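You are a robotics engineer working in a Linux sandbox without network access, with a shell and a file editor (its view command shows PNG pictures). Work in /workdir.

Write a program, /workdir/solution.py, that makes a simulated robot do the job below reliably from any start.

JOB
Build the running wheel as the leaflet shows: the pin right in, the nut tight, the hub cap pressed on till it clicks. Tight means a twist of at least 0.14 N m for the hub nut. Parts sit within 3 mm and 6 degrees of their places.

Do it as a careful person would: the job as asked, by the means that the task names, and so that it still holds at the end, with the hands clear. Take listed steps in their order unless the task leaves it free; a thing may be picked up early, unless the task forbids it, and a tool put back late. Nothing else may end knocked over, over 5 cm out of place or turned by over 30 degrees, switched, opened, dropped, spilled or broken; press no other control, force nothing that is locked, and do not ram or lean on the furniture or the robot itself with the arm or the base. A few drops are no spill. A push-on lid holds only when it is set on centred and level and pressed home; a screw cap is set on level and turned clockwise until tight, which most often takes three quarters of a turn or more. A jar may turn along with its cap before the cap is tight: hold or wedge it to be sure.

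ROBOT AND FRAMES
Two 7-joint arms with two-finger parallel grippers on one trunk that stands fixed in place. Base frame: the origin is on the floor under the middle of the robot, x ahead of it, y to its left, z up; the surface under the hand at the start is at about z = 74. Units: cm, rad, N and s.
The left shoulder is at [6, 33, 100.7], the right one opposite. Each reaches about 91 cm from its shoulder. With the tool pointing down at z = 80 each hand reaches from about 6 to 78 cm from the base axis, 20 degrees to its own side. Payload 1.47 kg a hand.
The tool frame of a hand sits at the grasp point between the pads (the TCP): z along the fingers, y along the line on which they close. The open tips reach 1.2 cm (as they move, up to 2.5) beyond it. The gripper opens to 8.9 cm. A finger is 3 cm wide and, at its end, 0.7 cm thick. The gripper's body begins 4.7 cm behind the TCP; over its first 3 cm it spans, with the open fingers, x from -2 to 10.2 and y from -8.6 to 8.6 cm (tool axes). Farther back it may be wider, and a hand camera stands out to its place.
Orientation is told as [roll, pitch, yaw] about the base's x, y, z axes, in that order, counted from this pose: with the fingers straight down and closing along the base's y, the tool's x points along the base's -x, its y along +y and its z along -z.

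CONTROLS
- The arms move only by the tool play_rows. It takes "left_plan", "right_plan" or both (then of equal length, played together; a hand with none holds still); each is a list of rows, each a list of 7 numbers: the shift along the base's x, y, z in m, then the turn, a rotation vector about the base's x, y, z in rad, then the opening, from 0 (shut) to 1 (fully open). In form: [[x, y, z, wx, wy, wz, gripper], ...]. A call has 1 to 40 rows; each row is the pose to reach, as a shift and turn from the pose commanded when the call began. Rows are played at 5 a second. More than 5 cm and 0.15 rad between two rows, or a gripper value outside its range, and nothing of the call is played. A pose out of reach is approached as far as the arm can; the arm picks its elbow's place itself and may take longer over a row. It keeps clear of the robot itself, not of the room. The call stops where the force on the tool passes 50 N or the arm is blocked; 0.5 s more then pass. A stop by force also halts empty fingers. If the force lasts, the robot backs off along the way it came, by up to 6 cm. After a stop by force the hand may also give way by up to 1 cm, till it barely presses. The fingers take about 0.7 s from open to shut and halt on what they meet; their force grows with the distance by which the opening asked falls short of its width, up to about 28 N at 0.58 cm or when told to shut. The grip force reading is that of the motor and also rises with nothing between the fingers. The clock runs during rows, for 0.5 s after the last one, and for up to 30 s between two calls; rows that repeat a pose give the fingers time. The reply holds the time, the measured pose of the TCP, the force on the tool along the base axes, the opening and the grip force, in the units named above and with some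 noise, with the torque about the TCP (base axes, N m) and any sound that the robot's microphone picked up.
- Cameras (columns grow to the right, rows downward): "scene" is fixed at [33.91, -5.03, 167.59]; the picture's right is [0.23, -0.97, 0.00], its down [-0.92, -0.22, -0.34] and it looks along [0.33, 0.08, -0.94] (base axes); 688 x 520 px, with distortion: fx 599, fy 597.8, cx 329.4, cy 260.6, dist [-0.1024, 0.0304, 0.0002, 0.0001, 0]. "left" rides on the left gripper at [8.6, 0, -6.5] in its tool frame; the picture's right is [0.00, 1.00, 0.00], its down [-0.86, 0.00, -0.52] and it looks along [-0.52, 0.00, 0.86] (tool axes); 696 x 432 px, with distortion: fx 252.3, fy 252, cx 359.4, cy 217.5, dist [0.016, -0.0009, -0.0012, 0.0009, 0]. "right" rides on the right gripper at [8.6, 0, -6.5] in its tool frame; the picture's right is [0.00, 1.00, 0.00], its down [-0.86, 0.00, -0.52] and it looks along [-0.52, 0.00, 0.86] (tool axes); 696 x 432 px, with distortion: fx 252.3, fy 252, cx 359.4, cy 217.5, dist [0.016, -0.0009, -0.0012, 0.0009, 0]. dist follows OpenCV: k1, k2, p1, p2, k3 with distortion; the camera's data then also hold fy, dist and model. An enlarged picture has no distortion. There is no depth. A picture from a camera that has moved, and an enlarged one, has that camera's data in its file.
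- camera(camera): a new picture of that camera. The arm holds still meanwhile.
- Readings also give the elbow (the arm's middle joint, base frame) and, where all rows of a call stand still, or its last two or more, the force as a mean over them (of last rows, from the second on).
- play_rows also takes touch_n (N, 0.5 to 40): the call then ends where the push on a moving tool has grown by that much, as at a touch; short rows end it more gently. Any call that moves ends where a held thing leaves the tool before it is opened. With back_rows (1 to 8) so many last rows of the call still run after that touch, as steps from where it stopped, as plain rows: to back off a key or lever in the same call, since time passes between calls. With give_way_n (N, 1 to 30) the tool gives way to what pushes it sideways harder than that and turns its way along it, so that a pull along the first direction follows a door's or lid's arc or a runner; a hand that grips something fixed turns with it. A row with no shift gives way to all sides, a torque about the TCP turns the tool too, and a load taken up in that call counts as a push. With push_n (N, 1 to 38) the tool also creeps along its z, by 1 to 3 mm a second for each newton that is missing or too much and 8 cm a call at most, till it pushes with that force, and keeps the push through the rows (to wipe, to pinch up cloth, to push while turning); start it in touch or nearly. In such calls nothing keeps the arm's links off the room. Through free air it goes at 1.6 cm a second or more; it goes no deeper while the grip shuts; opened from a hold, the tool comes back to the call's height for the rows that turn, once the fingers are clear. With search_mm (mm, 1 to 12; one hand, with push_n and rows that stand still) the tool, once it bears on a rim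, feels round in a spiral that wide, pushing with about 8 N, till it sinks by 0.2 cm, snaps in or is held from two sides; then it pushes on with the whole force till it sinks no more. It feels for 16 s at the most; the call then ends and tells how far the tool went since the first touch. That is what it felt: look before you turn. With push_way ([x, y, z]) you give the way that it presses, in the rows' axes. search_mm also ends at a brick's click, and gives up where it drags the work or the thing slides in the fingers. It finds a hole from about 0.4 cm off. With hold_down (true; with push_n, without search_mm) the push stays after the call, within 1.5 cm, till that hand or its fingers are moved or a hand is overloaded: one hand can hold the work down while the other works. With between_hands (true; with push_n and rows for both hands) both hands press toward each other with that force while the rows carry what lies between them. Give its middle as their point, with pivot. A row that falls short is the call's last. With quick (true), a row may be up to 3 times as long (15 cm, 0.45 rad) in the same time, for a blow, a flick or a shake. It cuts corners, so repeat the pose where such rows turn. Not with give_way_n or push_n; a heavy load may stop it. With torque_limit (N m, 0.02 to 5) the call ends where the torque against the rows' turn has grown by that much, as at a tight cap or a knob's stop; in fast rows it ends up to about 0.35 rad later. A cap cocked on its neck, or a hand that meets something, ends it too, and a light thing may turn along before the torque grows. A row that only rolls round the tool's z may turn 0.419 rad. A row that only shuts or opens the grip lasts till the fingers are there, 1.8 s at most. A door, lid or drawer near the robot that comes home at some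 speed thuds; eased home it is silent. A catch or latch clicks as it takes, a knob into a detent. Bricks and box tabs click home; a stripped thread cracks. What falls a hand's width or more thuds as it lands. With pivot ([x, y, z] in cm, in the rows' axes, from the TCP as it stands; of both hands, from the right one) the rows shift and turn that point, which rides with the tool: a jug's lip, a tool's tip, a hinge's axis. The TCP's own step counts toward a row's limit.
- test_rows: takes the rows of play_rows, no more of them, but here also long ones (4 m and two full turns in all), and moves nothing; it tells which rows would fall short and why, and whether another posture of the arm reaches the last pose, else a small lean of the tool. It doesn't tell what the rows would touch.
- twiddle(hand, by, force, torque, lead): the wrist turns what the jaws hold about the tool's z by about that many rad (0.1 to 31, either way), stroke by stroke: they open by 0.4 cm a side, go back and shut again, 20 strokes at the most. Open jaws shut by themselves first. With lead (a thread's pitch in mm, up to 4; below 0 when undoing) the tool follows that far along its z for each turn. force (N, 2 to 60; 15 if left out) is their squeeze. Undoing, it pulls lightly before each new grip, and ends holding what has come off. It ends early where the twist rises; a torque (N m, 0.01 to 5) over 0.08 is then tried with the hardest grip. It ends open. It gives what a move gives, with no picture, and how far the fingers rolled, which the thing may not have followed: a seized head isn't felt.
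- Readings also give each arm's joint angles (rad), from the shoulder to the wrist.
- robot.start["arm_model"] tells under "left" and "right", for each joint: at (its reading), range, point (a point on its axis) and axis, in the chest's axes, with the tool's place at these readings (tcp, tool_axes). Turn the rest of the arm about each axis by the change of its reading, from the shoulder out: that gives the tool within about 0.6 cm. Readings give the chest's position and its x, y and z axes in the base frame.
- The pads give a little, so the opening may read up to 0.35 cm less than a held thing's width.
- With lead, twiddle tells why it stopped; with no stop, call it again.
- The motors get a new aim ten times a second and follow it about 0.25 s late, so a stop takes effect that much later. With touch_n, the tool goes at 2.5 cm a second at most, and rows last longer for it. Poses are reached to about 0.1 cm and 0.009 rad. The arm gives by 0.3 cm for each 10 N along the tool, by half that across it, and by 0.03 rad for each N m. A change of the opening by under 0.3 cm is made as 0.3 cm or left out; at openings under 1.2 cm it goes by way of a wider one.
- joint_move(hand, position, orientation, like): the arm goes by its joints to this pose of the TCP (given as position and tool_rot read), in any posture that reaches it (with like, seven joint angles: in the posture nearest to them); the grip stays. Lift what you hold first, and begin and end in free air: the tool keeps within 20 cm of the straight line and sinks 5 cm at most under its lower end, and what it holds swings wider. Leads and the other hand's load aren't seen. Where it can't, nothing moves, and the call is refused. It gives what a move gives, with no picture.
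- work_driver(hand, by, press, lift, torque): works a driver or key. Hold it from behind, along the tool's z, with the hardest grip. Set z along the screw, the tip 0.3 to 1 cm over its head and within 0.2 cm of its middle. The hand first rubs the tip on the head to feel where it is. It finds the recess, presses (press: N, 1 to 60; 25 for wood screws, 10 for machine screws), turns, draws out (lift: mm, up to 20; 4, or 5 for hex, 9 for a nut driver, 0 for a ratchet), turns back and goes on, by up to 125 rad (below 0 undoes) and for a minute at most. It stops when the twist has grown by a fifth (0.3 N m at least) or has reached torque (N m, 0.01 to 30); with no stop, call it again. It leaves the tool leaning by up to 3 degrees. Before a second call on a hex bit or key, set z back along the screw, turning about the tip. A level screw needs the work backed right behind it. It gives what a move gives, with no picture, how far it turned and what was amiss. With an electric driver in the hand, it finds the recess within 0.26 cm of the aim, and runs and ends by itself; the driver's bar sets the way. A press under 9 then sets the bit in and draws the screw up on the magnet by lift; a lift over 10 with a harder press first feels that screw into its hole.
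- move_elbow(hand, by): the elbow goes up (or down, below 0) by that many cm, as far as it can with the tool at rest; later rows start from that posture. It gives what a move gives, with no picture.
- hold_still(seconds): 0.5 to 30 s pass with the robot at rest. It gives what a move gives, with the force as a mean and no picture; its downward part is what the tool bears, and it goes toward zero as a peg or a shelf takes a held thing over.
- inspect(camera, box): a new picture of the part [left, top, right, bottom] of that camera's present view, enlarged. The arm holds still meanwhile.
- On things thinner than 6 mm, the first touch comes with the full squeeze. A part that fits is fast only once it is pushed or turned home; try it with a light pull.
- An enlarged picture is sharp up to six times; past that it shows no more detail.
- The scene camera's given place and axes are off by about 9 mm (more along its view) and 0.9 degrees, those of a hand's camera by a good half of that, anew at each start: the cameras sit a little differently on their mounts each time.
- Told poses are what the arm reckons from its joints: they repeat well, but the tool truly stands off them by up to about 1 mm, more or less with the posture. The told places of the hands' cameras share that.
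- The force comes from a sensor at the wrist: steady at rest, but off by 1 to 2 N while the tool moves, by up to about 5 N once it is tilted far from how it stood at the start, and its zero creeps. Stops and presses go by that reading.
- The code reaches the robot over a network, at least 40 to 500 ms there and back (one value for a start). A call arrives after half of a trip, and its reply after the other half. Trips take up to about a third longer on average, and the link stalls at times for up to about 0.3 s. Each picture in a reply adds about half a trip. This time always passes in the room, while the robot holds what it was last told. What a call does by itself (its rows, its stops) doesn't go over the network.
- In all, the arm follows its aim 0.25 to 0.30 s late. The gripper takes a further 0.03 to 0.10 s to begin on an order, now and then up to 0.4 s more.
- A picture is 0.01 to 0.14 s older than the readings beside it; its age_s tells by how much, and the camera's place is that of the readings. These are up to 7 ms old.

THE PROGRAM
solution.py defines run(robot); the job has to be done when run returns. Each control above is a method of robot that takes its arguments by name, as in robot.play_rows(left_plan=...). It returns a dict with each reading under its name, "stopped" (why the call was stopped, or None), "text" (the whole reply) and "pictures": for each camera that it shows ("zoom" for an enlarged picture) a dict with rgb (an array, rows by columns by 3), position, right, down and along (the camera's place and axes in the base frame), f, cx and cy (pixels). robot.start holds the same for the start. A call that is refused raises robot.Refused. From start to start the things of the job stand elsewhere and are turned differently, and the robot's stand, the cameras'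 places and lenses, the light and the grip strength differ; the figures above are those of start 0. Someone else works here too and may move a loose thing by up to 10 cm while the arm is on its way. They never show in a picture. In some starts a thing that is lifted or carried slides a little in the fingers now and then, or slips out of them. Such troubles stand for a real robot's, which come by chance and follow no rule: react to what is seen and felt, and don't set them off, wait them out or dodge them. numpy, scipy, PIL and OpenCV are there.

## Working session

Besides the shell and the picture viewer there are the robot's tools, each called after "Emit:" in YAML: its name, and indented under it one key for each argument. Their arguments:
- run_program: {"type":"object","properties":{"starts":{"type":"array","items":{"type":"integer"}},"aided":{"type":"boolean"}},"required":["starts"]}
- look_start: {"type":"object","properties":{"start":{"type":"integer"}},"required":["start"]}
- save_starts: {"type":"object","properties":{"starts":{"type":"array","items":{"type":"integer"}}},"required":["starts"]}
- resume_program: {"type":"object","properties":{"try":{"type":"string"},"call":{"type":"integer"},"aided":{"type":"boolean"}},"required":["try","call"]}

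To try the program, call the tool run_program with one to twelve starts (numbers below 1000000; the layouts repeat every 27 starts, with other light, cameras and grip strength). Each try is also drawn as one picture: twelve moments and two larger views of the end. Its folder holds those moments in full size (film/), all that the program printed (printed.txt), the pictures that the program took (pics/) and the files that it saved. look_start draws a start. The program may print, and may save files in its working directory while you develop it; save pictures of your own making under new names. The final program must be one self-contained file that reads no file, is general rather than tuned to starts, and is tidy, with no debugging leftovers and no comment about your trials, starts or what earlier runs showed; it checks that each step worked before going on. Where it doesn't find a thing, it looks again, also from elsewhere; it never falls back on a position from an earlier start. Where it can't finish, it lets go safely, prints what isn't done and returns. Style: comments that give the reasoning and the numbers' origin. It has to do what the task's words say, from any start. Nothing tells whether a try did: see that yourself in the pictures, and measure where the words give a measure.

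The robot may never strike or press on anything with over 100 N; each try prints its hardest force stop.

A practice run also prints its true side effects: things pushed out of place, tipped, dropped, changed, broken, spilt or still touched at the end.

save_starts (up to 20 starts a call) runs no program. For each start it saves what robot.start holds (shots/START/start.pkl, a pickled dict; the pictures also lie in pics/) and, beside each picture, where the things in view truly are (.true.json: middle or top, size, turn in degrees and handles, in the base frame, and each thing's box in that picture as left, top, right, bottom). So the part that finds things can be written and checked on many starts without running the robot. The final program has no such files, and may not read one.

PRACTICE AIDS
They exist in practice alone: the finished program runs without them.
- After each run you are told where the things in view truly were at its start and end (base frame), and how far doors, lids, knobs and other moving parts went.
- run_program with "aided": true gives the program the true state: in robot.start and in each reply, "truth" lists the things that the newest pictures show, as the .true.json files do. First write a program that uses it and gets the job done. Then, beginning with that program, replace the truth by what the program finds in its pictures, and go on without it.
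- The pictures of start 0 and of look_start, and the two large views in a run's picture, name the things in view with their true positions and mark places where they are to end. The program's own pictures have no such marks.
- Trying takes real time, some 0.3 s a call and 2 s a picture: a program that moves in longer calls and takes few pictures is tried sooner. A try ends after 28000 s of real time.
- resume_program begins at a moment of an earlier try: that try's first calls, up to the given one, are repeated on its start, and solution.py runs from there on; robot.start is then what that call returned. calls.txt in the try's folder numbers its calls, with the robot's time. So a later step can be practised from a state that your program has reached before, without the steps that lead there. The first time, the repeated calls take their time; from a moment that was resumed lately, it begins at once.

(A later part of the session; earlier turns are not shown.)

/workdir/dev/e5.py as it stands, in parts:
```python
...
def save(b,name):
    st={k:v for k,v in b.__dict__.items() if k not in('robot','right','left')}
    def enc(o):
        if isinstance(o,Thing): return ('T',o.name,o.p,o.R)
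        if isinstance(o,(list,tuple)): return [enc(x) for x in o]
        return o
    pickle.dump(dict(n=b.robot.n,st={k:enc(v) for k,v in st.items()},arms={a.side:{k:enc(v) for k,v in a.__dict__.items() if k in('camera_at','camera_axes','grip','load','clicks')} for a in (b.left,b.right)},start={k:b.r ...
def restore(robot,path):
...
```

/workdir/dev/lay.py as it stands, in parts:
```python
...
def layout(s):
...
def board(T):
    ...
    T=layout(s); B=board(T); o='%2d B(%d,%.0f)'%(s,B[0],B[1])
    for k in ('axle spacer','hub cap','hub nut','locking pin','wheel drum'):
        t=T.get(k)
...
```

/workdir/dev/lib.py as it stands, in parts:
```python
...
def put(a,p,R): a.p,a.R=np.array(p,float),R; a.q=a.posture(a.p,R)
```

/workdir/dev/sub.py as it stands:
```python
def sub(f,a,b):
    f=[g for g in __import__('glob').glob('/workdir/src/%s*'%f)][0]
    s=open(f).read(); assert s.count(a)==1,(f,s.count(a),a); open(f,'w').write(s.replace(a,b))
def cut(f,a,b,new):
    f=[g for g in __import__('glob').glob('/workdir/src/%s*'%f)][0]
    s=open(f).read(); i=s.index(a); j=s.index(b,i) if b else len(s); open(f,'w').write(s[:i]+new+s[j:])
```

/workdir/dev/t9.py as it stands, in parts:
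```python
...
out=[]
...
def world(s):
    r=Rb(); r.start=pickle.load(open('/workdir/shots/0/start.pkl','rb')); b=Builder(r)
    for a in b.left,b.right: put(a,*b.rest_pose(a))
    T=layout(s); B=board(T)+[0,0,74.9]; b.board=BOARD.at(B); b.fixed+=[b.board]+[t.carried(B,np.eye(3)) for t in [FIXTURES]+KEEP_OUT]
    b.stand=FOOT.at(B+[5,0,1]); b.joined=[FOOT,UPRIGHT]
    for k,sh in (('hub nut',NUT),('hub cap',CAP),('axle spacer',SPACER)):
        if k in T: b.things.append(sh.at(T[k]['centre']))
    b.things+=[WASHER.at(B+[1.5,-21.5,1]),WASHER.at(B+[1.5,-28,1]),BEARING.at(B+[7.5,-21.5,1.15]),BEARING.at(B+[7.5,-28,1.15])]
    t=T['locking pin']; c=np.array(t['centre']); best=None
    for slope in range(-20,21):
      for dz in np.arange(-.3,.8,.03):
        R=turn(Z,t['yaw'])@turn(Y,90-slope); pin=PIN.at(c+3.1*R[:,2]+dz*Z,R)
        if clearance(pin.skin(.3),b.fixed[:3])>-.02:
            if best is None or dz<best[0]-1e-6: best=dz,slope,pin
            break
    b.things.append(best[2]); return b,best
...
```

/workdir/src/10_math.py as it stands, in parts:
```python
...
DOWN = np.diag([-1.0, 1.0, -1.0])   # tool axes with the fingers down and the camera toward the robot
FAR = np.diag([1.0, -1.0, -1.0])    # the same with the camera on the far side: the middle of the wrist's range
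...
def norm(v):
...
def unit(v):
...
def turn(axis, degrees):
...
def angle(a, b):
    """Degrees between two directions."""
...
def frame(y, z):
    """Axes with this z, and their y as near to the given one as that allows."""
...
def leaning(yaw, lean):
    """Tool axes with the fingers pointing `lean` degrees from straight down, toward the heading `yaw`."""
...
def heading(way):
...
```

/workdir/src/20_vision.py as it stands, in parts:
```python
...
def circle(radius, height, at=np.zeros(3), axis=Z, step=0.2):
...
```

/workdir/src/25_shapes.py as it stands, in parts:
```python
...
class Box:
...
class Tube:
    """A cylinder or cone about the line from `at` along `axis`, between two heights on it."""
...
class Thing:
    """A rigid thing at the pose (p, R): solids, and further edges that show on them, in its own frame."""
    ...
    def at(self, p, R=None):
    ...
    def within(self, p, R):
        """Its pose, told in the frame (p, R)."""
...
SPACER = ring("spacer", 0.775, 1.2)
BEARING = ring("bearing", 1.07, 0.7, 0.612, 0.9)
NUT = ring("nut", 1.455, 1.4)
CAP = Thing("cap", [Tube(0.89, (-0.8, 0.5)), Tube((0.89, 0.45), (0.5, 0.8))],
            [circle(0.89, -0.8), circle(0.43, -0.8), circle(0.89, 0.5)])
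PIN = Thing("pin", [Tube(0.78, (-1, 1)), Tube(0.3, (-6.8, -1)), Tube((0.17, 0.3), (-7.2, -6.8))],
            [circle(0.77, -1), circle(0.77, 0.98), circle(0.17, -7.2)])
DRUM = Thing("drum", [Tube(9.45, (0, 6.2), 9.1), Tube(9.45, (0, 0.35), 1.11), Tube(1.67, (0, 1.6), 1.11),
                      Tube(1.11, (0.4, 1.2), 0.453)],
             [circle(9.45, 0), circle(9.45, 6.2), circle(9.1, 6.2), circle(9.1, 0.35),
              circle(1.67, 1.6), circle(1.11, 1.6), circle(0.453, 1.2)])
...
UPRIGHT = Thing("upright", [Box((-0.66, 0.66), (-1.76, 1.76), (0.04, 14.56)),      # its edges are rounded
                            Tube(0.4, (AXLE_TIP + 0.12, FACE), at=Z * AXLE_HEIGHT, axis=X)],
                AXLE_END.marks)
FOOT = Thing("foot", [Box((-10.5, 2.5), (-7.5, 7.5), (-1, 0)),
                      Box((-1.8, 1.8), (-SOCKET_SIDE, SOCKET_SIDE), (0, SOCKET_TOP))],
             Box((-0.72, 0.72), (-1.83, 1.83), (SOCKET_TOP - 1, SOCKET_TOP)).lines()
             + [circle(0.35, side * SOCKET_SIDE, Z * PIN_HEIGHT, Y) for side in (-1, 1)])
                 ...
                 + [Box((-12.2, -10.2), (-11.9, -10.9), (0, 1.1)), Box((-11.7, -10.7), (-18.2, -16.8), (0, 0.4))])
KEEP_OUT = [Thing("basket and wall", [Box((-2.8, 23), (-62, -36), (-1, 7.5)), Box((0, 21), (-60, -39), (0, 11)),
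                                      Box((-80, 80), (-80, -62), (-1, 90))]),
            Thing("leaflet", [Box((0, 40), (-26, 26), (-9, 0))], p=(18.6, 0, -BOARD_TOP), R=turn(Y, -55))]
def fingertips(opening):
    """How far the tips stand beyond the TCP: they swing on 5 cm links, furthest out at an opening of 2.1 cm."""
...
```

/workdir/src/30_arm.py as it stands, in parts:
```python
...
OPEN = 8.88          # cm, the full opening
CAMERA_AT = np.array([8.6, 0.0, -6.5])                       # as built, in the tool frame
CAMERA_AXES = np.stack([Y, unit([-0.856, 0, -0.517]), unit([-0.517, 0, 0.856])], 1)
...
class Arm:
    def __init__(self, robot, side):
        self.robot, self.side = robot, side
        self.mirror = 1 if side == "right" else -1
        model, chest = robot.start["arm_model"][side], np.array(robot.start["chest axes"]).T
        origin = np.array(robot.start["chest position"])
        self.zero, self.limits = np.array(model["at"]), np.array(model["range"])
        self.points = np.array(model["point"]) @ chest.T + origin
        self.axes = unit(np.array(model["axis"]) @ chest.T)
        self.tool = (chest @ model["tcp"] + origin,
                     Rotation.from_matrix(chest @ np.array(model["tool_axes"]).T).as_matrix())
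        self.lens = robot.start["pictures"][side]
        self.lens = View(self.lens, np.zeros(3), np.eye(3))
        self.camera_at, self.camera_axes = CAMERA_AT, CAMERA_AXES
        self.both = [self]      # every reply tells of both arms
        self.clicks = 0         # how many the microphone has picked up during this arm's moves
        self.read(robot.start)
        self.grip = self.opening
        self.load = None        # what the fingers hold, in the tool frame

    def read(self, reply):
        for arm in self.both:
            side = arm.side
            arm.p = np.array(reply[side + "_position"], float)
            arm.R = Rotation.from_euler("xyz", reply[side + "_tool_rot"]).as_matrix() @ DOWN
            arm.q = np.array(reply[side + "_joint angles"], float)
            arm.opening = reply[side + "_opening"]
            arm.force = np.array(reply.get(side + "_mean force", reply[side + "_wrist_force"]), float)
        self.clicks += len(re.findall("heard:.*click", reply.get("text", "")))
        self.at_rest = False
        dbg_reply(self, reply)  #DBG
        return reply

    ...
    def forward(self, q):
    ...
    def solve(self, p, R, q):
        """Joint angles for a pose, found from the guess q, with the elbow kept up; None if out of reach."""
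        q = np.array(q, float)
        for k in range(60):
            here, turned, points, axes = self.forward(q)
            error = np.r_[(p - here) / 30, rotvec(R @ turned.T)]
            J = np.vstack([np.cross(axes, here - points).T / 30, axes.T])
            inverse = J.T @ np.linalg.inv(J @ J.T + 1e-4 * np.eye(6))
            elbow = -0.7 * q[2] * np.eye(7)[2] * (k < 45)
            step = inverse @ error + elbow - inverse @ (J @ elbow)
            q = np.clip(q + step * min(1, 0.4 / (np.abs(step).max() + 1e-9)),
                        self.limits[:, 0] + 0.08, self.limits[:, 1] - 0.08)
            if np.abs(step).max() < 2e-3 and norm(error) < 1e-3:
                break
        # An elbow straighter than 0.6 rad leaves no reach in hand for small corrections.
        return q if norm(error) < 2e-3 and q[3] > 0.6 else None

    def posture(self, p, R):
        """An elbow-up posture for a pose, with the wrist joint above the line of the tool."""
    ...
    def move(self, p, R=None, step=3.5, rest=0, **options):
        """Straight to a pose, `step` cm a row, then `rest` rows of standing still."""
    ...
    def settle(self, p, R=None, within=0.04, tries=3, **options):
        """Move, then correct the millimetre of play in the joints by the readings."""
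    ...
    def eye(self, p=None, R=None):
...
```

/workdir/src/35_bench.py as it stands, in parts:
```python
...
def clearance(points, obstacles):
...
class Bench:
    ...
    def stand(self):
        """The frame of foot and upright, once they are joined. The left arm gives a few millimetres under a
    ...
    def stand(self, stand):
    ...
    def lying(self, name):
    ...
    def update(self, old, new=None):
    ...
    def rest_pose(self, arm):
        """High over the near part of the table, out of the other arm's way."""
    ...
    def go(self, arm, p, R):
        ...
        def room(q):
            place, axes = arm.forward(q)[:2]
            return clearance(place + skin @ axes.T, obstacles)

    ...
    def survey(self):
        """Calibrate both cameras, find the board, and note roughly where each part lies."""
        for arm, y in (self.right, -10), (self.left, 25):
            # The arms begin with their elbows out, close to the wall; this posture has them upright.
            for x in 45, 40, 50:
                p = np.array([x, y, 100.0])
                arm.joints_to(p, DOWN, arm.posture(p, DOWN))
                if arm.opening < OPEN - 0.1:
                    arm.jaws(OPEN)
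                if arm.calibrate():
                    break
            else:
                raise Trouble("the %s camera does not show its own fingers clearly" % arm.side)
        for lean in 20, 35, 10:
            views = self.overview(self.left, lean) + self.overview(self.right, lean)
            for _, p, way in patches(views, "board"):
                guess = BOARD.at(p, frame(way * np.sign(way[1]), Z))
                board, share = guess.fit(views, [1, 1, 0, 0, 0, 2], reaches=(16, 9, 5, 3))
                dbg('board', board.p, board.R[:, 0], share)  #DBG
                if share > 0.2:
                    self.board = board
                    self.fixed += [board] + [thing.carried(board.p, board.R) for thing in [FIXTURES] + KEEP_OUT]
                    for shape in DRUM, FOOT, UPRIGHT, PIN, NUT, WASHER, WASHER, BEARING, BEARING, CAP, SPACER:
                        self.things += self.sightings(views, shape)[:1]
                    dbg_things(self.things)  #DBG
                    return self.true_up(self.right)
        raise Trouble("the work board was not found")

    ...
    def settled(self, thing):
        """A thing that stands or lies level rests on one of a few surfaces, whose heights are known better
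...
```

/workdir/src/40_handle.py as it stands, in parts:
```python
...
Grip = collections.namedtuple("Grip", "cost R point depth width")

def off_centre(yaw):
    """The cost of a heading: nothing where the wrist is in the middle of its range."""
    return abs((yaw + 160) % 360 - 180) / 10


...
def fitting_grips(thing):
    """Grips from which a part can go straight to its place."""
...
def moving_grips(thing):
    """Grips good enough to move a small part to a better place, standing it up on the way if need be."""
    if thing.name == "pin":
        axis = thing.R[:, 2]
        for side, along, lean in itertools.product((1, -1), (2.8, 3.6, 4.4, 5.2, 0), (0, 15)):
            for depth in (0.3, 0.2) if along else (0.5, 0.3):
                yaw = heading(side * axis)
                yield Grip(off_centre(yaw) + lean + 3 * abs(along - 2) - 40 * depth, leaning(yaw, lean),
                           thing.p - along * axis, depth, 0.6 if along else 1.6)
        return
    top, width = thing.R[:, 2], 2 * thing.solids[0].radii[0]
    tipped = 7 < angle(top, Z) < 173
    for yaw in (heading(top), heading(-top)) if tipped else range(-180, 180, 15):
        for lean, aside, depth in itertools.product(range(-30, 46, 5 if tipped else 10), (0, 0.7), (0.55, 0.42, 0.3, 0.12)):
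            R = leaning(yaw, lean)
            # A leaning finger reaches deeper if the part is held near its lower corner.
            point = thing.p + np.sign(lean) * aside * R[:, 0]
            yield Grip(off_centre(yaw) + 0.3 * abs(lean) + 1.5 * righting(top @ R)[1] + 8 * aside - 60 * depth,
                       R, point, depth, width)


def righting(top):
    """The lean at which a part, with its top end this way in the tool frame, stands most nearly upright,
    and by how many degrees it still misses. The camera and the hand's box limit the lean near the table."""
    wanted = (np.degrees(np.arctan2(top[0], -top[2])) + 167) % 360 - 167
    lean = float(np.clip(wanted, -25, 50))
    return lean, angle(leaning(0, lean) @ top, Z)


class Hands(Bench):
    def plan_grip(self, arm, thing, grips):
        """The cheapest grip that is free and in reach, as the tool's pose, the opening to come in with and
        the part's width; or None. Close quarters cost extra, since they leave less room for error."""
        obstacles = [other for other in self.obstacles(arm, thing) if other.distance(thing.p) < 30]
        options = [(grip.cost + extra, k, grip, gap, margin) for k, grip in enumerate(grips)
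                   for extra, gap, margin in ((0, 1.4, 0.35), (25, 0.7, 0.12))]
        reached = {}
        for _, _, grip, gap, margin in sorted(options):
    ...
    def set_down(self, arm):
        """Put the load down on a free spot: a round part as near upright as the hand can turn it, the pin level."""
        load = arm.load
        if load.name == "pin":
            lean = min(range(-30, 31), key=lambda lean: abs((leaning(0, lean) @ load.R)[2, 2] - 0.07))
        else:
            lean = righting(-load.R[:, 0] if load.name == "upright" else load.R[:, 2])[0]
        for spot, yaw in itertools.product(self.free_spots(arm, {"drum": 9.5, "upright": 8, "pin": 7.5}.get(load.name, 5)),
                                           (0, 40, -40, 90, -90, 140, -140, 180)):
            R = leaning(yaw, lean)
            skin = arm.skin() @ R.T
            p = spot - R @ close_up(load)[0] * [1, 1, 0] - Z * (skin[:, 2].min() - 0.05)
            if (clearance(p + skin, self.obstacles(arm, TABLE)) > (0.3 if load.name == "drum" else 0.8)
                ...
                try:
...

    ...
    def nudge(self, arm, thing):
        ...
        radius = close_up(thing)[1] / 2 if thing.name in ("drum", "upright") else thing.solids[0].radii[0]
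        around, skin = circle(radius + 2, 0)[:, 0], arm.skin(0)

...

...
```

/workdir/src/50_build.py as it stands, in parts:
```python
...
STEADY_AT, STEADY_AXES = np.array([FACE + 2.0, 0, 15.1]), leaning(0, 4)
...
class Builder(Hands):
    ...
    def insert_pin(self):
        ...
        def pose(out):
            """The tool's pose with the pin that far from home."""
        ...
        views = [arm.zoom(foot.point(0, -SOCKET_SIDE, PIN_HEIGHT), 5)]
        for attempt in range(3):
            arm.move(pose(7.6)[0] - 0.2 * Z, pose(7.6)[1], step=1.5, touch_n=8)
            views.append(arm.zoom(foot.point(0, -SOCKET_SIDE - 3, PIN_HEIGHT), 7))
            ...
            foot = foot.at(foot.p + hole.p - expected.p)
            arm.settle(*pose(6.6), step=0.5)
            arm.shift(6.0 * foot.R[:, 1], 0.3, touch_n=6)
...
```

```bash
cd /workdir && python3 - <<'E'
import sys; sys.path.insert(0,'dev')
from sub import *
sub('25','''PIN = Thing("pin", [Tube(0.78, (-1, 1)), Tube(0.3, (-6.8, -1)), Tube((0.17, 0.3), (-7.2, -6.8))],
            [circle(0.77, -1), circle(0.77, 0.98), circle(0.17, -7.2)])''','''PIN = Thing("pin", [Tube(0.78, (-1, 1)), Tube(0.3, (-6.95, -1)), Tube((0.17, 0.3), (-7.2, -6.95))],
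            [circle(0.77, -1), circle(0.77, 0.98), circle(0.3, -6.95, step=0.05), circle(0.17, -7.2)])''')
sub('30','''re.findall("heard:.*click", ''','''re.findall("heard:.*(snap|click)", ''')
sub('30','''        self.clicks = 0         #''','''        self.elbow_limit = ELBOW_LIMIT if side == "right" else -99      # the least y for the elbow
        self.clicks = 0         #''')
sub('30','''CAMERA_AT = np''','''ELBOW_LIMIT = -34.4  # till the wall's place is known, the right elbow keeps beside its shoulder
CAMERA_AT = np''')
sub('30','''            elbow = -0.7 * q[2] * np.eye(7)[2] * (k < 45)
            step = inverse @ error + elbow - inverse @ (J @ elbow)
''','''            free = np.eye(7) - inverse @ J      # the swing of the elbow, which leaves the tool where it is
            step = inverse @ error - 0.7 * q[2] * free[2] * (k < 45)
            inward = np.r_[np.cross(axes[:3], points[3] - points[:3])[:, 1], np.zeros(4)]
            past = self.elbow_limit - points[3, 1]
            step += free @ inward * max(past - inward @ step, 0) / (inward @ free @ inward + 0.1)
''')
sub('30','''norm(error) < 2e-3 and q[3] > 0.6 else''','''norm(error) < 2e-3 and q[3] > 0.6 and past < 0.3 else''')
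sub('30','''with the elbow kept up; None''','''with the elbow up and off the wall; None''')
sub('35','''            place, axes = arm.forward(q)[:2]
            return clearance(place + skin @ axes.T, obstacles)''','''            place, axes, joints, _ = arm.forward(q)
            return min(clearance(place + skin @ axes.T, obstacles), joints[3, 1] - arm.elbow_limit + 3)''')
sub('35','''                    self.board = board
''','''                    self.board = board
                    self.right.elbow_limit = board.p[1] + WALL + 13.3      # the forearm bulges 11 cm past the elbow
''')
sub('25','''KEEP_OUT = [Thing("basket and wall", [Box((-2.8, 23), (-62, -36), (-1, 7.5)), Box((0, 21), (-60, -39), (0, 11)),
                                      Box((-80, 80), (-80, -62), (-1, 90))]),''','''WALL = -62
KEEP_OUT = [Thing("basket and wall", [Box((-2.8, 23), (WALL, -36), (-1, 7.5)), Box((0, 21), (-60, -39), (0, 11)),
                                      Box((-80, 80), (-80, WALL), (-1, 90))]),''')
sub('40','circle(radius + 2, 0)[:, 0]','circle(radius + 2, -0.4)[:, 0]')
E
sed -i "s/'camera_at','camera_axes','grip','load','clicks'/'camera_at','camera_axes','grip','load','clicks','elbow_limit'/" dev/e5.py
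cat > /tmp/q.py <<'E'
import sys,re,glob; sys.path.insert(0,'/workdir/dev')
from t9 import *
b,_=world(3); a=b.right
for p,R in (([41.44,-18.78,102.13],frame([.35,-.94,0],[.28,.11,-.95])),([34.34,-9.89,88.25],leaning(35,35)),([42,-20,103],FAR),([45,-10,100],DOWN),([36,-12,95],leaning(30,20)),([45,-33,95],leaning(0,20))):
    t=time.time(); q=a.posture(np.array(p,float),R); print(q,None if q is None else a.forward(q)[2][3],time.time()-t)
a.elbow_limit=-99
for d in 'runs/035_start8','runs/035_start27','runs/035_start32':
    M={int(m[1]):(np.array(m[2].split(),float),np.array(m[3].split(),float)) for m in re.finditer(r'\[(\d+)\] \S+ r p\[([^\]]*)\].* q\[([^\]]*)\]',open(d+'/moves.txt').read())}
    L=open(d+'/log.txt').read()
    for m in re.finditer(r'\[(\d+)\] go right \[([^\]]*)\] (\d).*\n\[\d+\] refused',L):
        n=int(m[1]); k=max(i for i in M if i<=n); print(d[-7:],n,m[2],m[3],'from',*M[k],'next',*M[min(i for i in M if i>n)])
E
python3 /tmp/q.py
```

```text
[ 0.19 -0.57  0.16  2.5   0.12  0.91 -0.07] [ -5.5  -34.4  128.12] 0.0036280155181884766
[ 0.46 -0.44  0.53  2.96  1.03 -0.01 -0.63] [ -2.77 -34.4  129.11] 0.04707169532775879
[ 0.34 -0.32  0.01  2.19  0.    1.28  0.34] [  1.89 -34.4  130.15] 0.0025310516357421875
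[ 0.53 -0.08 -0.    2.03 -0.    1.19 -2.61] [  8.6  -31.46 130.32] 0.0016758441925048828
[ 0.25 -0.62  0.38  2.73  0.31  0.67 -0.13] [ -7.17 -34.4  127.35] 0.0028371810913085938
[-0.   -0.49 -0.    2.67  0.    0.61 -0.  ] [ -3.   -32.99 129.07] 0.001951456069946289
_start8 163 51.25  9.18 85.35 0 from [ 40.81 -19.95  84.86] [ 0.29 -0.13  0.07  2.56  0.02  0.71 -0.01] next [ 36.86 -19.94  92.81] [ 0.38 -0.42  0.01  2.56  0.01  0.99  0.04]
start27 218 51.06  9.25 85.42 0 from [ 48.84 -20.01  85.91] [ 0.3   0.08 -0.    2.28 -0.    0.79 -0.06] next [ 44.88 -20.    93.96] [ 0.31 -0.16  0.01  2.3   0.    1.01 -0.03]
start27 218 51.06  9.25 85.42 1 from [ 48.84 -20.01  85.91] [ 0.3   0.08 -0.    2.28 -0.    0.79 -0.06] next [ 44.88 -20.    93.96] [ 0.31 -0.16  0.01  2.3   0.    1.01 -0.03]
start27 219 51.06  9.25 85.42 1 from [ 44.88 -20.    93.96] [ 0.31 -0.16  0.01  2.3   0.    1.01 -0.03] next [ 44.85 -20.02  93.86] [ 0.31 -0.16  0.01  2.3   0.    1.01 -0.03]
start27 219 51.06  9.25 85.42 2 from [ 44.88 -20.    93.96] [ 0.31 -0.16  0.01  2.3   0.    1.01 -0.03] next [ 44.85 -20.02  93.86] [ 0.31 -0.16  0.01  2.3   0.    1.01 -0.03]
start32 326 40.64 -4.56 83.79 0 from [40.64 -4.5  85.2 ] [ 0.6  -0.03  0.01  2.6  -1.1   0.13 -1.83] next [36.62 -4.47 93.22] [ 0.81 -0.38 -0.03  2.7  -0.58  0.4  -2.24]
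start32 326 40.64 -4.56 83.79 1 from [40.64 -4.5  85.2 ] [ 0.6  -0.03  0.01  2.6  -1.1   0.13 -1.83] next [36.62 -4.47 93.22] [ 0.81 -0.38 -0.03  2.7  -0.58  0.4  -2.24]
start32 327 40.64 -4.56 83.79 1 from [36.62 -4.47 93.22] [ 0.81 -0.38 -0.03  2.7  -0.58  0.4  -2.24] next [36.63 -4.47 93.21] [ 0.81 -0.38 -0.03  2.7  -0.58  0.39 -2.23]
start32 327 40.64 -4.56 83.79 2 from [36.62 -4.47 93.22] [ 0.81 -0.38 -0.03  2.7  -0.58  0.4  -2.24] next [36.63 -4.47 93.21] [ 0.81 -0.38 -0.03  2.7  -0.58  0.39 -2.23]
start32 352 40.71 -4.56 83.79 0 from [40.14 -4.8  85.12] [ 0.82  0.13  0.04  2.27 -0.57  0.89 -1.05] next [36.15 -4.81 93.13] [ 0.86 -0.08  0.1   2.26 -0.47  1.11 -1.11]
start32 352 40.71 -4.56 83.79 1 from [40.14 -4.8  85.12] [ 0.82  0.13  0.04  2.27 -0.57  0.89 -1.05] next [36.15 -4.81 93.13] [ 0.86 -0.08  0.1   2.26 -0.47  1.11 -1.11]
```

```bash
cd /workdir && cat > /tmp/q.py <<'E'
import sys,re,glob; sys.path.insert(0,'/workdir/dev')
from t9 import *
b,_=world(0); a=b.right; a.elbow_limit=-99
def dev(q0,q1):
    P=np.array([a.forward(q)[0] for q in np.linspace(q0,q1,30)]); u=unit(P[-1]-P[0]); t=np.clip((P-P[0])@u,0,norm(P[-1]-P[0]))
    return 'dev %.1f sink %.1f dq %s'%(np.linalg.norm(P-P[0]-t[:,None]*u,axis=1).max(),min(P[0,2],P[-1,2])-P[:,2].min(),(q1-q0).round(1))
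for d in 'runs/035_start8','runs/035_start27','runs/035_start32':
    M={int(m[1]):(np.array(m[2].split(),float),np.array(m[3].split(),float)) for m in re.finditer(r'\[(\d+)\] \S+ r p\[([^\]]*)\].* q\[([^\]]*)\]',open(d+'/moves.txt').read())}
    for n0,n1 in {'8':[(163,166)],'27':[(218,224)],'32':[(326,331),(352,356),(408,411)]}[d[14:]]:
        ks=[k for k in sorted(M) if n0-3<=k<=n1]
        for i,j in zip(ks,ks[1:]): print(d[14:],j,M[j][0],dev(M[i][1],M[j][1]))
        print('  direct',[dev(M[ks[0]][1],M[k][1]) for k in ks[-3:-1]])
E
python3 /tmp/q.py; grep -A12 '^\[163\] held' runs/035_start8/log.txt | cut -c1-80 | head -7;  grep -A9 '^\[218\] held' runs/035_start27/log.txt | cut -c1-80
```

```text
8 161 [ 40.81 -19.95  84.86] dev 0.0 sink 0.0 dq [0. 0. 0. 0. 0. 0. 0.]
8 164 [ 36.86 -19.94  92.81] dev 0.3 sink 0.0 dq [ 0.1 -0.3 -0.1  0.  -0.   0.3  0. ]
8 165 [51.18  9.27 85.36] dev 9.4 sink 0.0 dq [ 0.7  1.1  0.  -0.5 -2.   0.4  2.7]
8 166 [51.19  9.24 85.37] dev 0.0 sink 0.0 dq [0. 0. 0. 0. 0. 0. 0.]
  direct ['dev 0.3 sink 0.0 dq [ 0.1 -0.3 -0.1  0.  -0.   0.3  0. ]', 'dev 6.5 sink 3.4 dq [ 0.8  0.8 -0.  -0.5 -2.   0.7  2.8]']
27 216 [ 48.84 -20.01  85.91] dev 0.0 sink 0.0 dq [0. 0. 0. 0. 0. 0. 0.]
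27 219 [ 44.88 -20.    93.96] dev 0.3 sink 0.0 dq [ 0.  -0.2  0.   0.   0.   0.2  0. ]
27 220 [ 44.85 -20.02  93.86] dev 0.0 sink 0.0 dq [0. 0. 0. 0. 0. 0. 0.]
27 221 [ 41.98 -19.94 102.99] dev 0.3 sink 0.0 dq [ 0.  -0.2 -0.  -0.1  0.   0.3  0.4]
27 222 [47.04  9.32 93.36] dev 8.2 sink 0.0 dq [ 0.8  0.8 -0.  -0.  -1.9  0.1  2.3]
27 223 [51.05  9.24 85.41] dev 0.2 sink 0.0 dq [-0.1  0.2  0.  -0.1 -0.1  0.   0.1]
27 224 [51.09  9.19 85.42] dev 0.0 sink 0.0 dq [0. 0. 0. 0. 0. 0. 0.]
  direct ['dev 3.6 sink 2.3 dq [ 0.9  0.4 -0.  -0.1 -1.9  0.6  2.7]', 'dev 4.3 sink 4.2 dq [ 0.8  0.6  0.  -0.3 -2.   0.6  2.8]']
32 324 [40.6  -4.43 85.2 ] dev 0.4 sink 0.0 dq [ 0.  -0.2  0.   0.1  0.7  0.  -0.7]
32 325 [40.64 -4.5  85.2 ] dev 0.0 sink 0.0 dq [0. 0. 0. 0. 0. 0. 0.]
32 327 [36.62 -4.47 93.22] dev 1.1 sink 0.0 dq [ 0.2 -0.4 -0.   0.1  0.5  0.3 -0.4]
32 328 [36.63 -4.47 93.21] dev 0.0 sink 0.0 dq [ 0.  0.  0.  0.  0. -0.  0.]
32 329 [ 41.95 -19.99 102.98] dev 3.5 sink 0.0 dq [-0.5  0.1  0.1 -0.5  0.6  0.9  2.6]
32 330 [40.64 -4.6  83.84] dev 7.3 sink 0.0 dq [ 0.5  0.4  0.1  0.4 -1.7 -0.6  2.1]
32 331 [40.63 -4.53 77.93] dev 0.1 sink 0.0 dq [ 0.1  0.2 -0.1 -0.  -0.2  0.   0.2]
  direct ['dev 12.4 sink 0.0 dq [-0.3 -0.5  0.  -0.3  1.8  1.2  1.5]', 'dev 0.3 sink 0.0 dq [ 0.2 -0.2  0.1  0.1  0.1  0.5  3.6]']
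32 350 [40.15 -4.79 85.15] dev 0.2 sink 0.0 dq [-0.  -0.2  0.  -0.   0.1  0.2 -0.1]
32 351 [40.14 -4.8  85.12] dev 0.0 sink 0.0 dq [0. 0. 0. 0. 0. 0. 0.]
32 353 [36.15 -4.81 93.13] dev 0.3 sink 0.0 dq [ 0.  -0.2  0.1 -0.   0.1  0.2 -0.1]
32 354 [36.74 -4.58 91.81] dev 2.6 sink 0.0 dq [ 0.1 -0.2 -0.   0.4 -0.9 -0.4  3.2]
32 355 [40.79 -4.56 83.83] dev 0.4 sink 0.0 dq [-0.1  0.3 -0.  -0.1 -0.4 -0.1  0.4]
32 356 [40.67 -4.5  77.98] dev 0.1 sink 0.0 dq [ 0.   0.2  0.  -0.  -0.2  0.   0.2]
  direct ['dev 0.7 sink 0.0 dq [ 0.1 -0.6  0.   0.4 -0.7 -0.   3. ]', 'dev 1.5 sink 0.0 dq [ 0.  -0.2  0.   0.3 -1.1 -0.1  3.4]']
32 406 [39.74 -4.44 85.02] dev 0.2 sink 0.0 dq [-0.  -0.2  0.  -0.   0.   0.2 -0. ]
32 407 [39.74 -4.44 84.97] dev 0.0 sink 0.0 dq [0. 0. 0. 0. 0. 0. 0.]
32 410 [51.13  9.43 85.51] dev 7.8 sink 4.3 dq [ 0.4  0.6 -0.  -0.3 -2.   0.6  2.4]
32 411 [51.13  9.4  85.51] dev 0.0 sink 0.0 dq [ 0.  0.  0.  0.  0.  0. -0.]
  direct ['dev 0.2 sink 0.0 dq [-0.  -0.2  0.  -0.   0.   0.2 -0. ]', 'dev 6.3 sink 2.8 dq [ 0.4  0.5 -0.  -0.4 -2.   0.8  2.4]']
[163] held [ 1.77 -0.34  7.72]
[163] go right [51.25  9.18 85.35] 0 2.00
[163] refused it found no way there; nothing moved
[163] go right [51.25  9.18 85.35] 1 2.00
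[170] load cap [-0.   -0.    2.24] moved [-0.03  0.    0.02] turned [-0.   -0.58
[170] tip [ 0.02  0.08 -0.03] 0.73 [61.27  9.31 88.32]
[171] SAVED s_cap10
[218] held [ 1.09 -0.82  7.5 ]
[218] go right [51.06  9.25 85.42] 0 2.00
[218] refused it found no way there; nothing moved
[218] go right [51.06  9.25 85.42] 1 2.00
[219] refused it found no way there; nothing moved
[219] go right [51.06  9.25 85.42] 1 2.00
[219] refused it found no way there; nothing moved
[219] go right [51.06  9.25 85.42] 2 2.00
[220] refused it found no way there; nothing moved
[220] go right [51.06  9.25 85.42] 2 2.00
```

```bash
cd /workdir && python3 - <<'E'
import sys; sys.path.insert(0,'dev')
from sub import *
cut('40','''    top, width = thing.R[:, 2], 2 * thing.solids[0].radii[0]''','class Hands','''    top, width = thing.R[:, 2], 2 * thing.solids[0].radii[0]
    tipped = 7 < angle(top, Z) < 173
    for yaw in (heading(top), heading(-top)) if tipped else range(-180, 180, 15):
        for lean in range(-35, 46, 5) if angle(top, Z) > 7 else (0, 15, 30):
            R = leaning(yaw, lean)
            # A leaning finger reaches deeper if the part is held nearer to its lower corner.
            for aside, depth in itertools.product((0, 0.35, 0.7)[:3 if lean else 1], (0.55, 0.42, 0.3, 0.2, 0.12)):
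                point = thing.p + np.sign(lean) * aside * R[:, 0]
                doubt = righting(thing.within(point + depth * R[:, 2], R))[1]
                yield Grip(off_centre(yaw) + 0.3 * abs(lean) + 3 * doubt + 8 * aside - 60 * depth, R, point, depth, width)


def righting(part):
    """The lean at which to let go of a round part, told from the fingertips, and the doubt that it will then
    stand. Up to a tilt of about 45 degrees it rocks onto its base, unless the finger's lower corner holds
    it so high that it bounces."""
    cosine, tube = np.clip(UPWARD @ part.R[:, 2], -1, 1), part.solids[0]
    fall = (1.45 * np.abs(UPWARD[:, 0]) + UPWARD @ part.p
            - tube.radii[0] * np.sqrt(1 - cosine ** 2) + tube.heights[0] * np.abs(cosine))
    tilt = np.degrees(np.arccos(cosine))
    doubt = tilt + np.maximum(fall, 0) * np.where(tilt < 60, 60, 15)
    return LEANS[np.argmin(doubt)], doubt.min()


''')
sub('40','''

def off_centre(yaw):''','''
LEANS = np.arange(-25, 51)      # the camera and the hand's box allow these near the table
UPWARD = np.array([leaning(0, lean)[2] for lean in LEANS])      # which way is up at each, in the tool frame


def off_centre(yaw):''')
cut('40','''        if load.name == "pin":
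            lean = min(''','''        for spot, yaw in''','''        if load.name == "pin":
            lean = LEANS[np.argmin(np.abs(UPWARD @ load.R[:, 2] - 0.07))]      # its head is the thicker end
        elif load.name == "upright":
            lean = LEANS[np.argmin(UPWARD @ load.R[:, 0])]
        else:
            lean = righting(load.at(load.p - fingertips(arm.opening) * Z))[0]
''')
sub('50','''        for attempt in range(3):
            arm.move(pose(7.6)''','''        for attempt, rise in enumerate((0, 0, 0.25, -0.25)):      # the pin's pitch is what is seen least well
            arm.move(pose(7.6)''')
sub('50','''            arm.settle(*pose(6.6), step=0.5)''','''            arm.settle(pose(6.6)[0] + rise * Z, pose(6.6)[1], step=0.5)''')
E
cat > /tmp/q.py <<'E'
import sys,re,glob; sys.path.insert(0,'/workdir/dev')
from t9 import *
b,_=world(0); b.things=[]
for arm,th in ((b.right,CAP.at([42,-5,74.8],turn(Y,180))),(b.right,CAP.at([45,-21.5,74.8],turn(Y,180))),(b.right,CAP.at([42,-5,74.9],turn(Y,90))),(b.right,CAP.at([42,-5,74.9],turn(Y,-90))),(b.right,CAP.at([42,-5,74.9],turn(X,90))),(b.right,CAP.at([42,-5,74.9],turn(X,-90))),(b.right,SPACER.at([79.3,4.2,74.8],turn(X,90))),(b.left,SPACER.at([79.3,4.2,74.8],turn(X,90))),(b.right,SPACER.at([42,-5,74.8],turn(X,90))),(b.right,NUT.at([42,-5,75.47],turn(X,90))),(b.right,BEARING.at([42,-5,75.1],turn(X,90))),(b.right,SPACER.at([73.9,11.4,75.52]))):
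    t=time.time(); out.clear(); pl=b.plan_grip(arm,th,list(moving_grips(th)))
    if not pl: print(th.name,th.p,'none',time.time()-t); continue
    p,R,op,w=pl; L=th.within(p+fingertips(w)*R[:,2],R); le,db=righting(L)
    print(arm.side,th.name,th.R[:,2],'tool z',R[:,2],'lean %.0f'%np.degrees(np.arcsin(R[2,0])),L.p,'gap %.1f'%(op-w),'set',le,'tilt %.0f doubt %.0f'%(angle(leaning(0,le)@L.R[:,2],Z),db),'%.1f'%(time.time()-t))
E
python3 /tmp/q.py
```

```text
right cap [ 0.  0. -1.] tool z [-0.55 -0.15 -0.82] lean -35 [ 0.7  -0.   -0.12] gap 1.4 set 50 tilt 95 doubt 107 2.9
right cap [ 0.  0. -1.] tool z [-0.55 -0.15 -0.82] lean -35 [ 0.7  -0.   -0.12] gap 1.4 set 50 tilt 95 doubt 107 3.0
right cap [1. 0. 0.] tool z [-0.34  0.   -0.94] lean -20 [ 0.    0.   -0.12] gap 1.4 set 45 tilt 25 doubt 26 0.1
right cap [-1.  0.  0.] tool z [ 0.64  0.   -0.77] lean 40 [-0.7   0.   -0.12] gap 1.4 set -25 tilt 25 doubt 25 0.3
right cap [ 0. -1.  0.] tool z [-0.    0.34 -0.94] lean -20 [ 0.    0.   -0.12] gap 1.4 set 45 tilt 25 doubt 26 0.2
right cap [0. 1. 0.] tool z [-0.   -0.34 -0.94] lean -20 [ 0.   -0.   -0.12] gap 1.4 set 45 tilt 25 doubt 26 0.2
spacer [79.3  4.2 74.8] none 3.049675464630127
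spacer [79.3  4.2 74.8] none 3.2438414096832275
right spacer [ 0. -1.  0.] tool z [ 0.    0.57 -0.82] lean 35 [-0.7   0.   -0.12] gap 1.4 set -22 tilt 33 doubt 33 0.4
right nut [ 0. -1.  0.] tool z [ 0.    0.71 -0.71] lean 45 [-0.35  0.   -0.42] gap 1.4 set -25 tilt 20 doubt 20 0.1
right bearing [ 0. -1.  0.] tool z [ 0.    0.64 -0.77] lean 40 [-0.35  0.   -0.12] gap 1.4 set -22 tilt 28 doubt 28 0.2
spacer [73.9  11.4  75.52] none 5.74238920211792
```

```bash
cd /workdir && python3 - <<'E'
import sys; sys.path.insert(0,'dev')
from sub import *
sub('40','''0.3 * abs(lean) + 3 * doubt + 8 * aside - 60 * depth, R, point, depth, width)''','''0.3 * abs(lean) + 3 * max(doubt, 30) + 8 * aside + 8 / depth,
                           R, point, depth, width)''')
E
sed -i 's/,(b.right,SPACER.at(\[79.3,4.2,74.8\],turn(X,90))),(b.left,SPACER.at(\[79.3,4.2,74.8\],turn(X,90)))//; s/,(b.right,SPACER.at(\[73.9,11.4,75.52\]))//' /tmp/q.py; python3 /tmp/q.py
cat > /tmp/r.py <<'E'
import sys,re,glob; sys.path.insert(0,'/workdir/dev')
from t9 import *
for s in range(27):
    b,_=world(s); T=layout(s); B=b.board.p; b.right.elbow_limit=B[1]-48.7; b.things.append(DRUM.at(np.array(T['wheel drum']['centre'])-3.1*Z))
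    for k,sh in (('axle spacer',SPACER),('hub nut',NUT),('hub cap',CAP)):
        if k not in T: continue
        t=T[k]; old=b.lying(sh.name)[0]; th=b.update(old,b.settled(old.at(old.p,turn(Z,t['yaw']-90)@turn(Y,t['tilt']))))
        o=[]
        for up in 1,0:
            b.joined=[FOOT,UPRIGHT][:1+up]; out.clear()
            put(b.left,*((b.stand.point(*STEADY_AT),STEADY_AXES) if up else b.rest_pose(b.left))); b.left.opening=3.5
            if b.plan_grip(b.right,th,fitting_grips(th)): o.append('fit %.2f %.1f'%(out[-1][-3],out[-1][-1])); break
            put(b.left,*b.rest_pose(b.left)); g=list(moving_grips(th)); r=None
            for arm in b.right,b.left:
                pl=b.plan_grip(arm,th,g)
                if pl: p,R,op,w=pl; r='%s lean %.0f d %.2f gap %.1f doubt %.0f'%(arm.side,np.degrees(np.arcsin(R[2,0])),out[-1][-3],op-w,righting(th.within(p+fingertips(w)*R[:,2],R))[1]); break
            o.append(r)
        if not(o[0] and o[0].startswith('fit') and o[0].endswith('1.4') and float(o[0][4:8])>.35): print(s,sh.name,(th.p-B)[:2],t['tilt'],o,flush=True)
E
python3 /tmp/r.py
```

```text
right cap [ 0.  0. -1.] tool z [-0.48 -0.13 -0.87] lean -30 [ 0.7  0.  -0.2] gap 1.4 set 50 tilt 100 doubt 111 6.2
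right cap [ 0.  0. -1.] tool z [-0.48 -0.13 -0.87] lean -30 [ 0.7  0.  -0.2] gap 1.4 set 50 tilt 100 doubt 111 6.3
right cap [1. 0. 0.] tool z [-0.34  0.   -0.94] lean -20 [-0.   0.  -0.2] gap 1.4 set 42 tilt 28 doubt 28 0.1
right cap [-1.  0.  0.] tool z [ 0.57  0.   -0.82] lean 35 [-0.7  0.  -0.2] gap 1.4 set -25 tilt 30 doubt 30 0.3
right cap [ 0. -1.  0.] tool z [-0.    0.34 -0.94] lean -20 [ 0.   0.  -0.2] gap 1.4 set 42 tilt 28 doubt 28 0.2
right cap [0. 1. 0.] tool z [-0.   -0.34 -0.94] lean -20 [ 0.  -0.  -0.2] gap 1.4 set 42 tilt 28 doubt 28 0.2
right spacer [ 0. -1.  0.] tool z [ 0.   -0.09 -1.  ] lean 5 [-0.7  -0.   -0.55] gap 1.4 set 50 tilt 45 doubt 45 0.4
right nut [ 0. -1.  0.] tool z [-0.    0.42 -0.91] lean -25 [-0.    0.   -0.55] gap 1.4 set 36 tilt 29 doubt 29 0.1
right bearing [ 0. -1.  0.] tool z [ 0.    0.71 -0.71] lean 45 [-0.7  0.  -0.3] gap 1.4 set -14 tilt 31 doubt 31 0.2
0 spacer [10.9  2.1] 0 ['left lean 0 d 0.30 gap 1.4 doubt 0', 'left lean 0 d 0.42 gap 1.4 doubt 0']
1 spacer [11.5 -5.3] 0 ['right lean 15 d 0.30 gap 0.7 doubt 0', 'right lean 15 d 0.20 gap 1.4 doubt 0']
1 nut [ -0.9 -33.5] 0 ['fit 0.11 1.4']
2 spacer [ 11.1 -18.4] 0 ['right lean 15 d 0.20 gap 1.4 doubt 0', 'right lean 15 d 0.20 gap 1.4 doubt 0']
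2 cap [-11.3 -35.7] 0 ['fit 0.40 0.7']
3 spacer [ 14. -17.] 0 ['right lean 15 d 0.20 gap 1.4 doubt 0', 'right lean 15 d 0.20 gap 1.4 doubt 0']
3 cap [-17.  -26.2] 180 ['right lean -15 d 0.30 gap 1.4 doubt 117', 'right lean -15 d 0.30 gap 1.4 doubt 117']
4 spacer [11.7 -4.1] 0 ['right lean 15 d 0.30 gap 0.7 doubt 0', 'right lean 15 d 0.20 gap 1.4 doubt 0']
5 cap [-17.8 -30.7] 180 ['right lean -15 d 0.30 gap 1.4 doubt 117', 'right lean -15 d 0.30 gap 1.4 doubt 117']
7 spacer [ 12.6 -14.1] 0 ['right lean 15 d 0.20 gap 1.4 doubt 0', 'right lean 15 d 0.20 gap 1.4 doubt 0']
8 spacer [ 13.2 -15.4] 0 ['right lean 15 d 0.20 gap 1.4 doubt 0', 'right lean 15 d 0.20 gap 1.4 doubt 0']
8 nut [ -7.5 -35.5] 0 ['right lean 30 d 0.20 gap 0.7 doubt 0', 'right lean 30 d 0.20 gap 0.7 doubt 0']
9 spacer [ 12.  -22.9] 0 ['right lean 15 d 0.20 gap 1.4 doubt 0', 'right lean 15 d 0.20 gap 1.4 doubt 0']
10 spacer [14.4  1.4] 0 ['left lean 15 d 0.20 gap 1.4 doubt 0', 'left lean 15 d 0.20 gap 1.4 doubt 0']
12 spacer [11.1  1.6] 0 ['left lean 0 d 0.12 gap 1.4 doubt 0', 'left lean 0 d 0.42 gap 1.4 doubt 0']
13 spacer [13.6 -5. ] 0 [None, 'left lean 15 d 0.20 gap 1.4 doubt 0']
13 nut [  1.2 -32.7] 0 ['fit 0.11 1.4']
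14 spacer [ 16.4 -15.4] 90 ['right lean 20 d 0.30 gap 1.4 doubt 60', 'right lean 20 d 0.30 gap 1.4 doubt 60']
15 spacer [16.3 -5.1] 90 ['left lean 20 d 0.30 gap 1.4 doubt 60', 'right lean 30 d 0.20 gap 1.4 doubt 70']
15 cap [-12.1 -35.2] 89 ['right lean -20 d 0.20 gap 1.4 doubt 28', 'right lean -20 d 0.20 gap 1.4 doubt 28']
16 spacer [ 15.9 -14.5] 0 [None, None]
16 nut [ -1.7 -32.9] 0 ['fit 0.24 1.4']
18 spacer [12.4 -2.6] 0 ['left lean 15 d 0.20 gap 1.4 doubt 0', 'left lean 15 d 0.20 gap 1.4 doubt 0']
19 spacer [ 12.5 -19.5] 0 ['right lean 15 d 0.20 gap 1.4 doubt 0', 'right lean 15 d 0.20 gap 1.4 doubt 0']
22 spacer [ 13.3 -11.7] 0 [None, None]
22 nut [  3.3 -32.6] 0 ['fit 0.11 1.4']
23 cap [ -8.9 -35.3] 0 ['right lean 30 d 0.20 gap 1.4 doubt 0', 'right lean 30 d 0.20 gap 1.4 doubt 0']
25 spacer [10.1  2.2] 0 [None, 'left lean 15 d 0.20 gap 1.4 doubt 0']
Still running in the background as job /tmp/bash_jobs.1000/785e3fc2a88d (pid 8696).
```

```bash
cd /workdir && kill -- -$(cat /tmp/bash_jobs.1000/785e3fc2a88d/pid); python3 - <<'E'
import sys; sys.path.insert(0,'dev')
from sub import *
sub('40','''3 * max(doubt, 30) + 8 * aside''','''max(doubt, 28) ** 2 / 12 + 8 * aside''')
sub('40','''else (0, 15, 30):''','''else range(0, 46, 9):''')
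E
cat > /tmp/r2.py <<'E'
import sys,re,glob,cProfile; sys.path.insert(0,'/workdir/dev')
from t9 import *
for s in 16,22,26,25,13:
    b,_=world(s); T=layout(s); B=b.board.p; b.right.elbow_limit=B[1]-48.7; b.things.append(DRUM.at(np.array(T['wheel drum']['centre'])-3.1*Z))
    for k,sh in (('axle spacer',SPACER),):
        t=T[k]; old=b.lying(sh.name)[0]; th=b.update(old,b.settled(old.at(old.p,turn(Z,t['yaw']-90)@turn(Y,t['tilt']))))
        g=list(moving_grips(th))
        for up in 1,0:
            b.joined=[FOOT,UPRIGHT][:1+up]
            for arm in b.right,b.left:
                t0=time.time(); pl=b.plan_grip(arm,th,g)
                if pl: p,R,op,w=pl; print(s,up,'%s lean %.0f d %.2f gap %.1f'%(arm.side,np.degrees(np.arcsin(R[2,0])),out[-1][-3],op-w),'%.1f'%(time.time()-t0),flush=True); break
                print(s,up,arm.side,'none %.1f'%(time.time()-t0),flush=True)
            if pl: break
E
timeout 500 python3 /tmp/r2.py
```

```text
16 1 right none 26.7
16 1 left none 26.3
16 0 right none 24.6
16 0 left none 25.1
22 1 right lean 27 d 0.12 gap 0.7 20.7
26 1 right lean 18 d 0.20 gap 1.4 8.1
25 1 right none 21.5
25 1 left none 21.9
25 0 right none 21.6
25 0 left lean 9 d 0.30 gap 1.4 1.5
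13 1 right lean 27 d 0.12 gap 0.7 19.1
```

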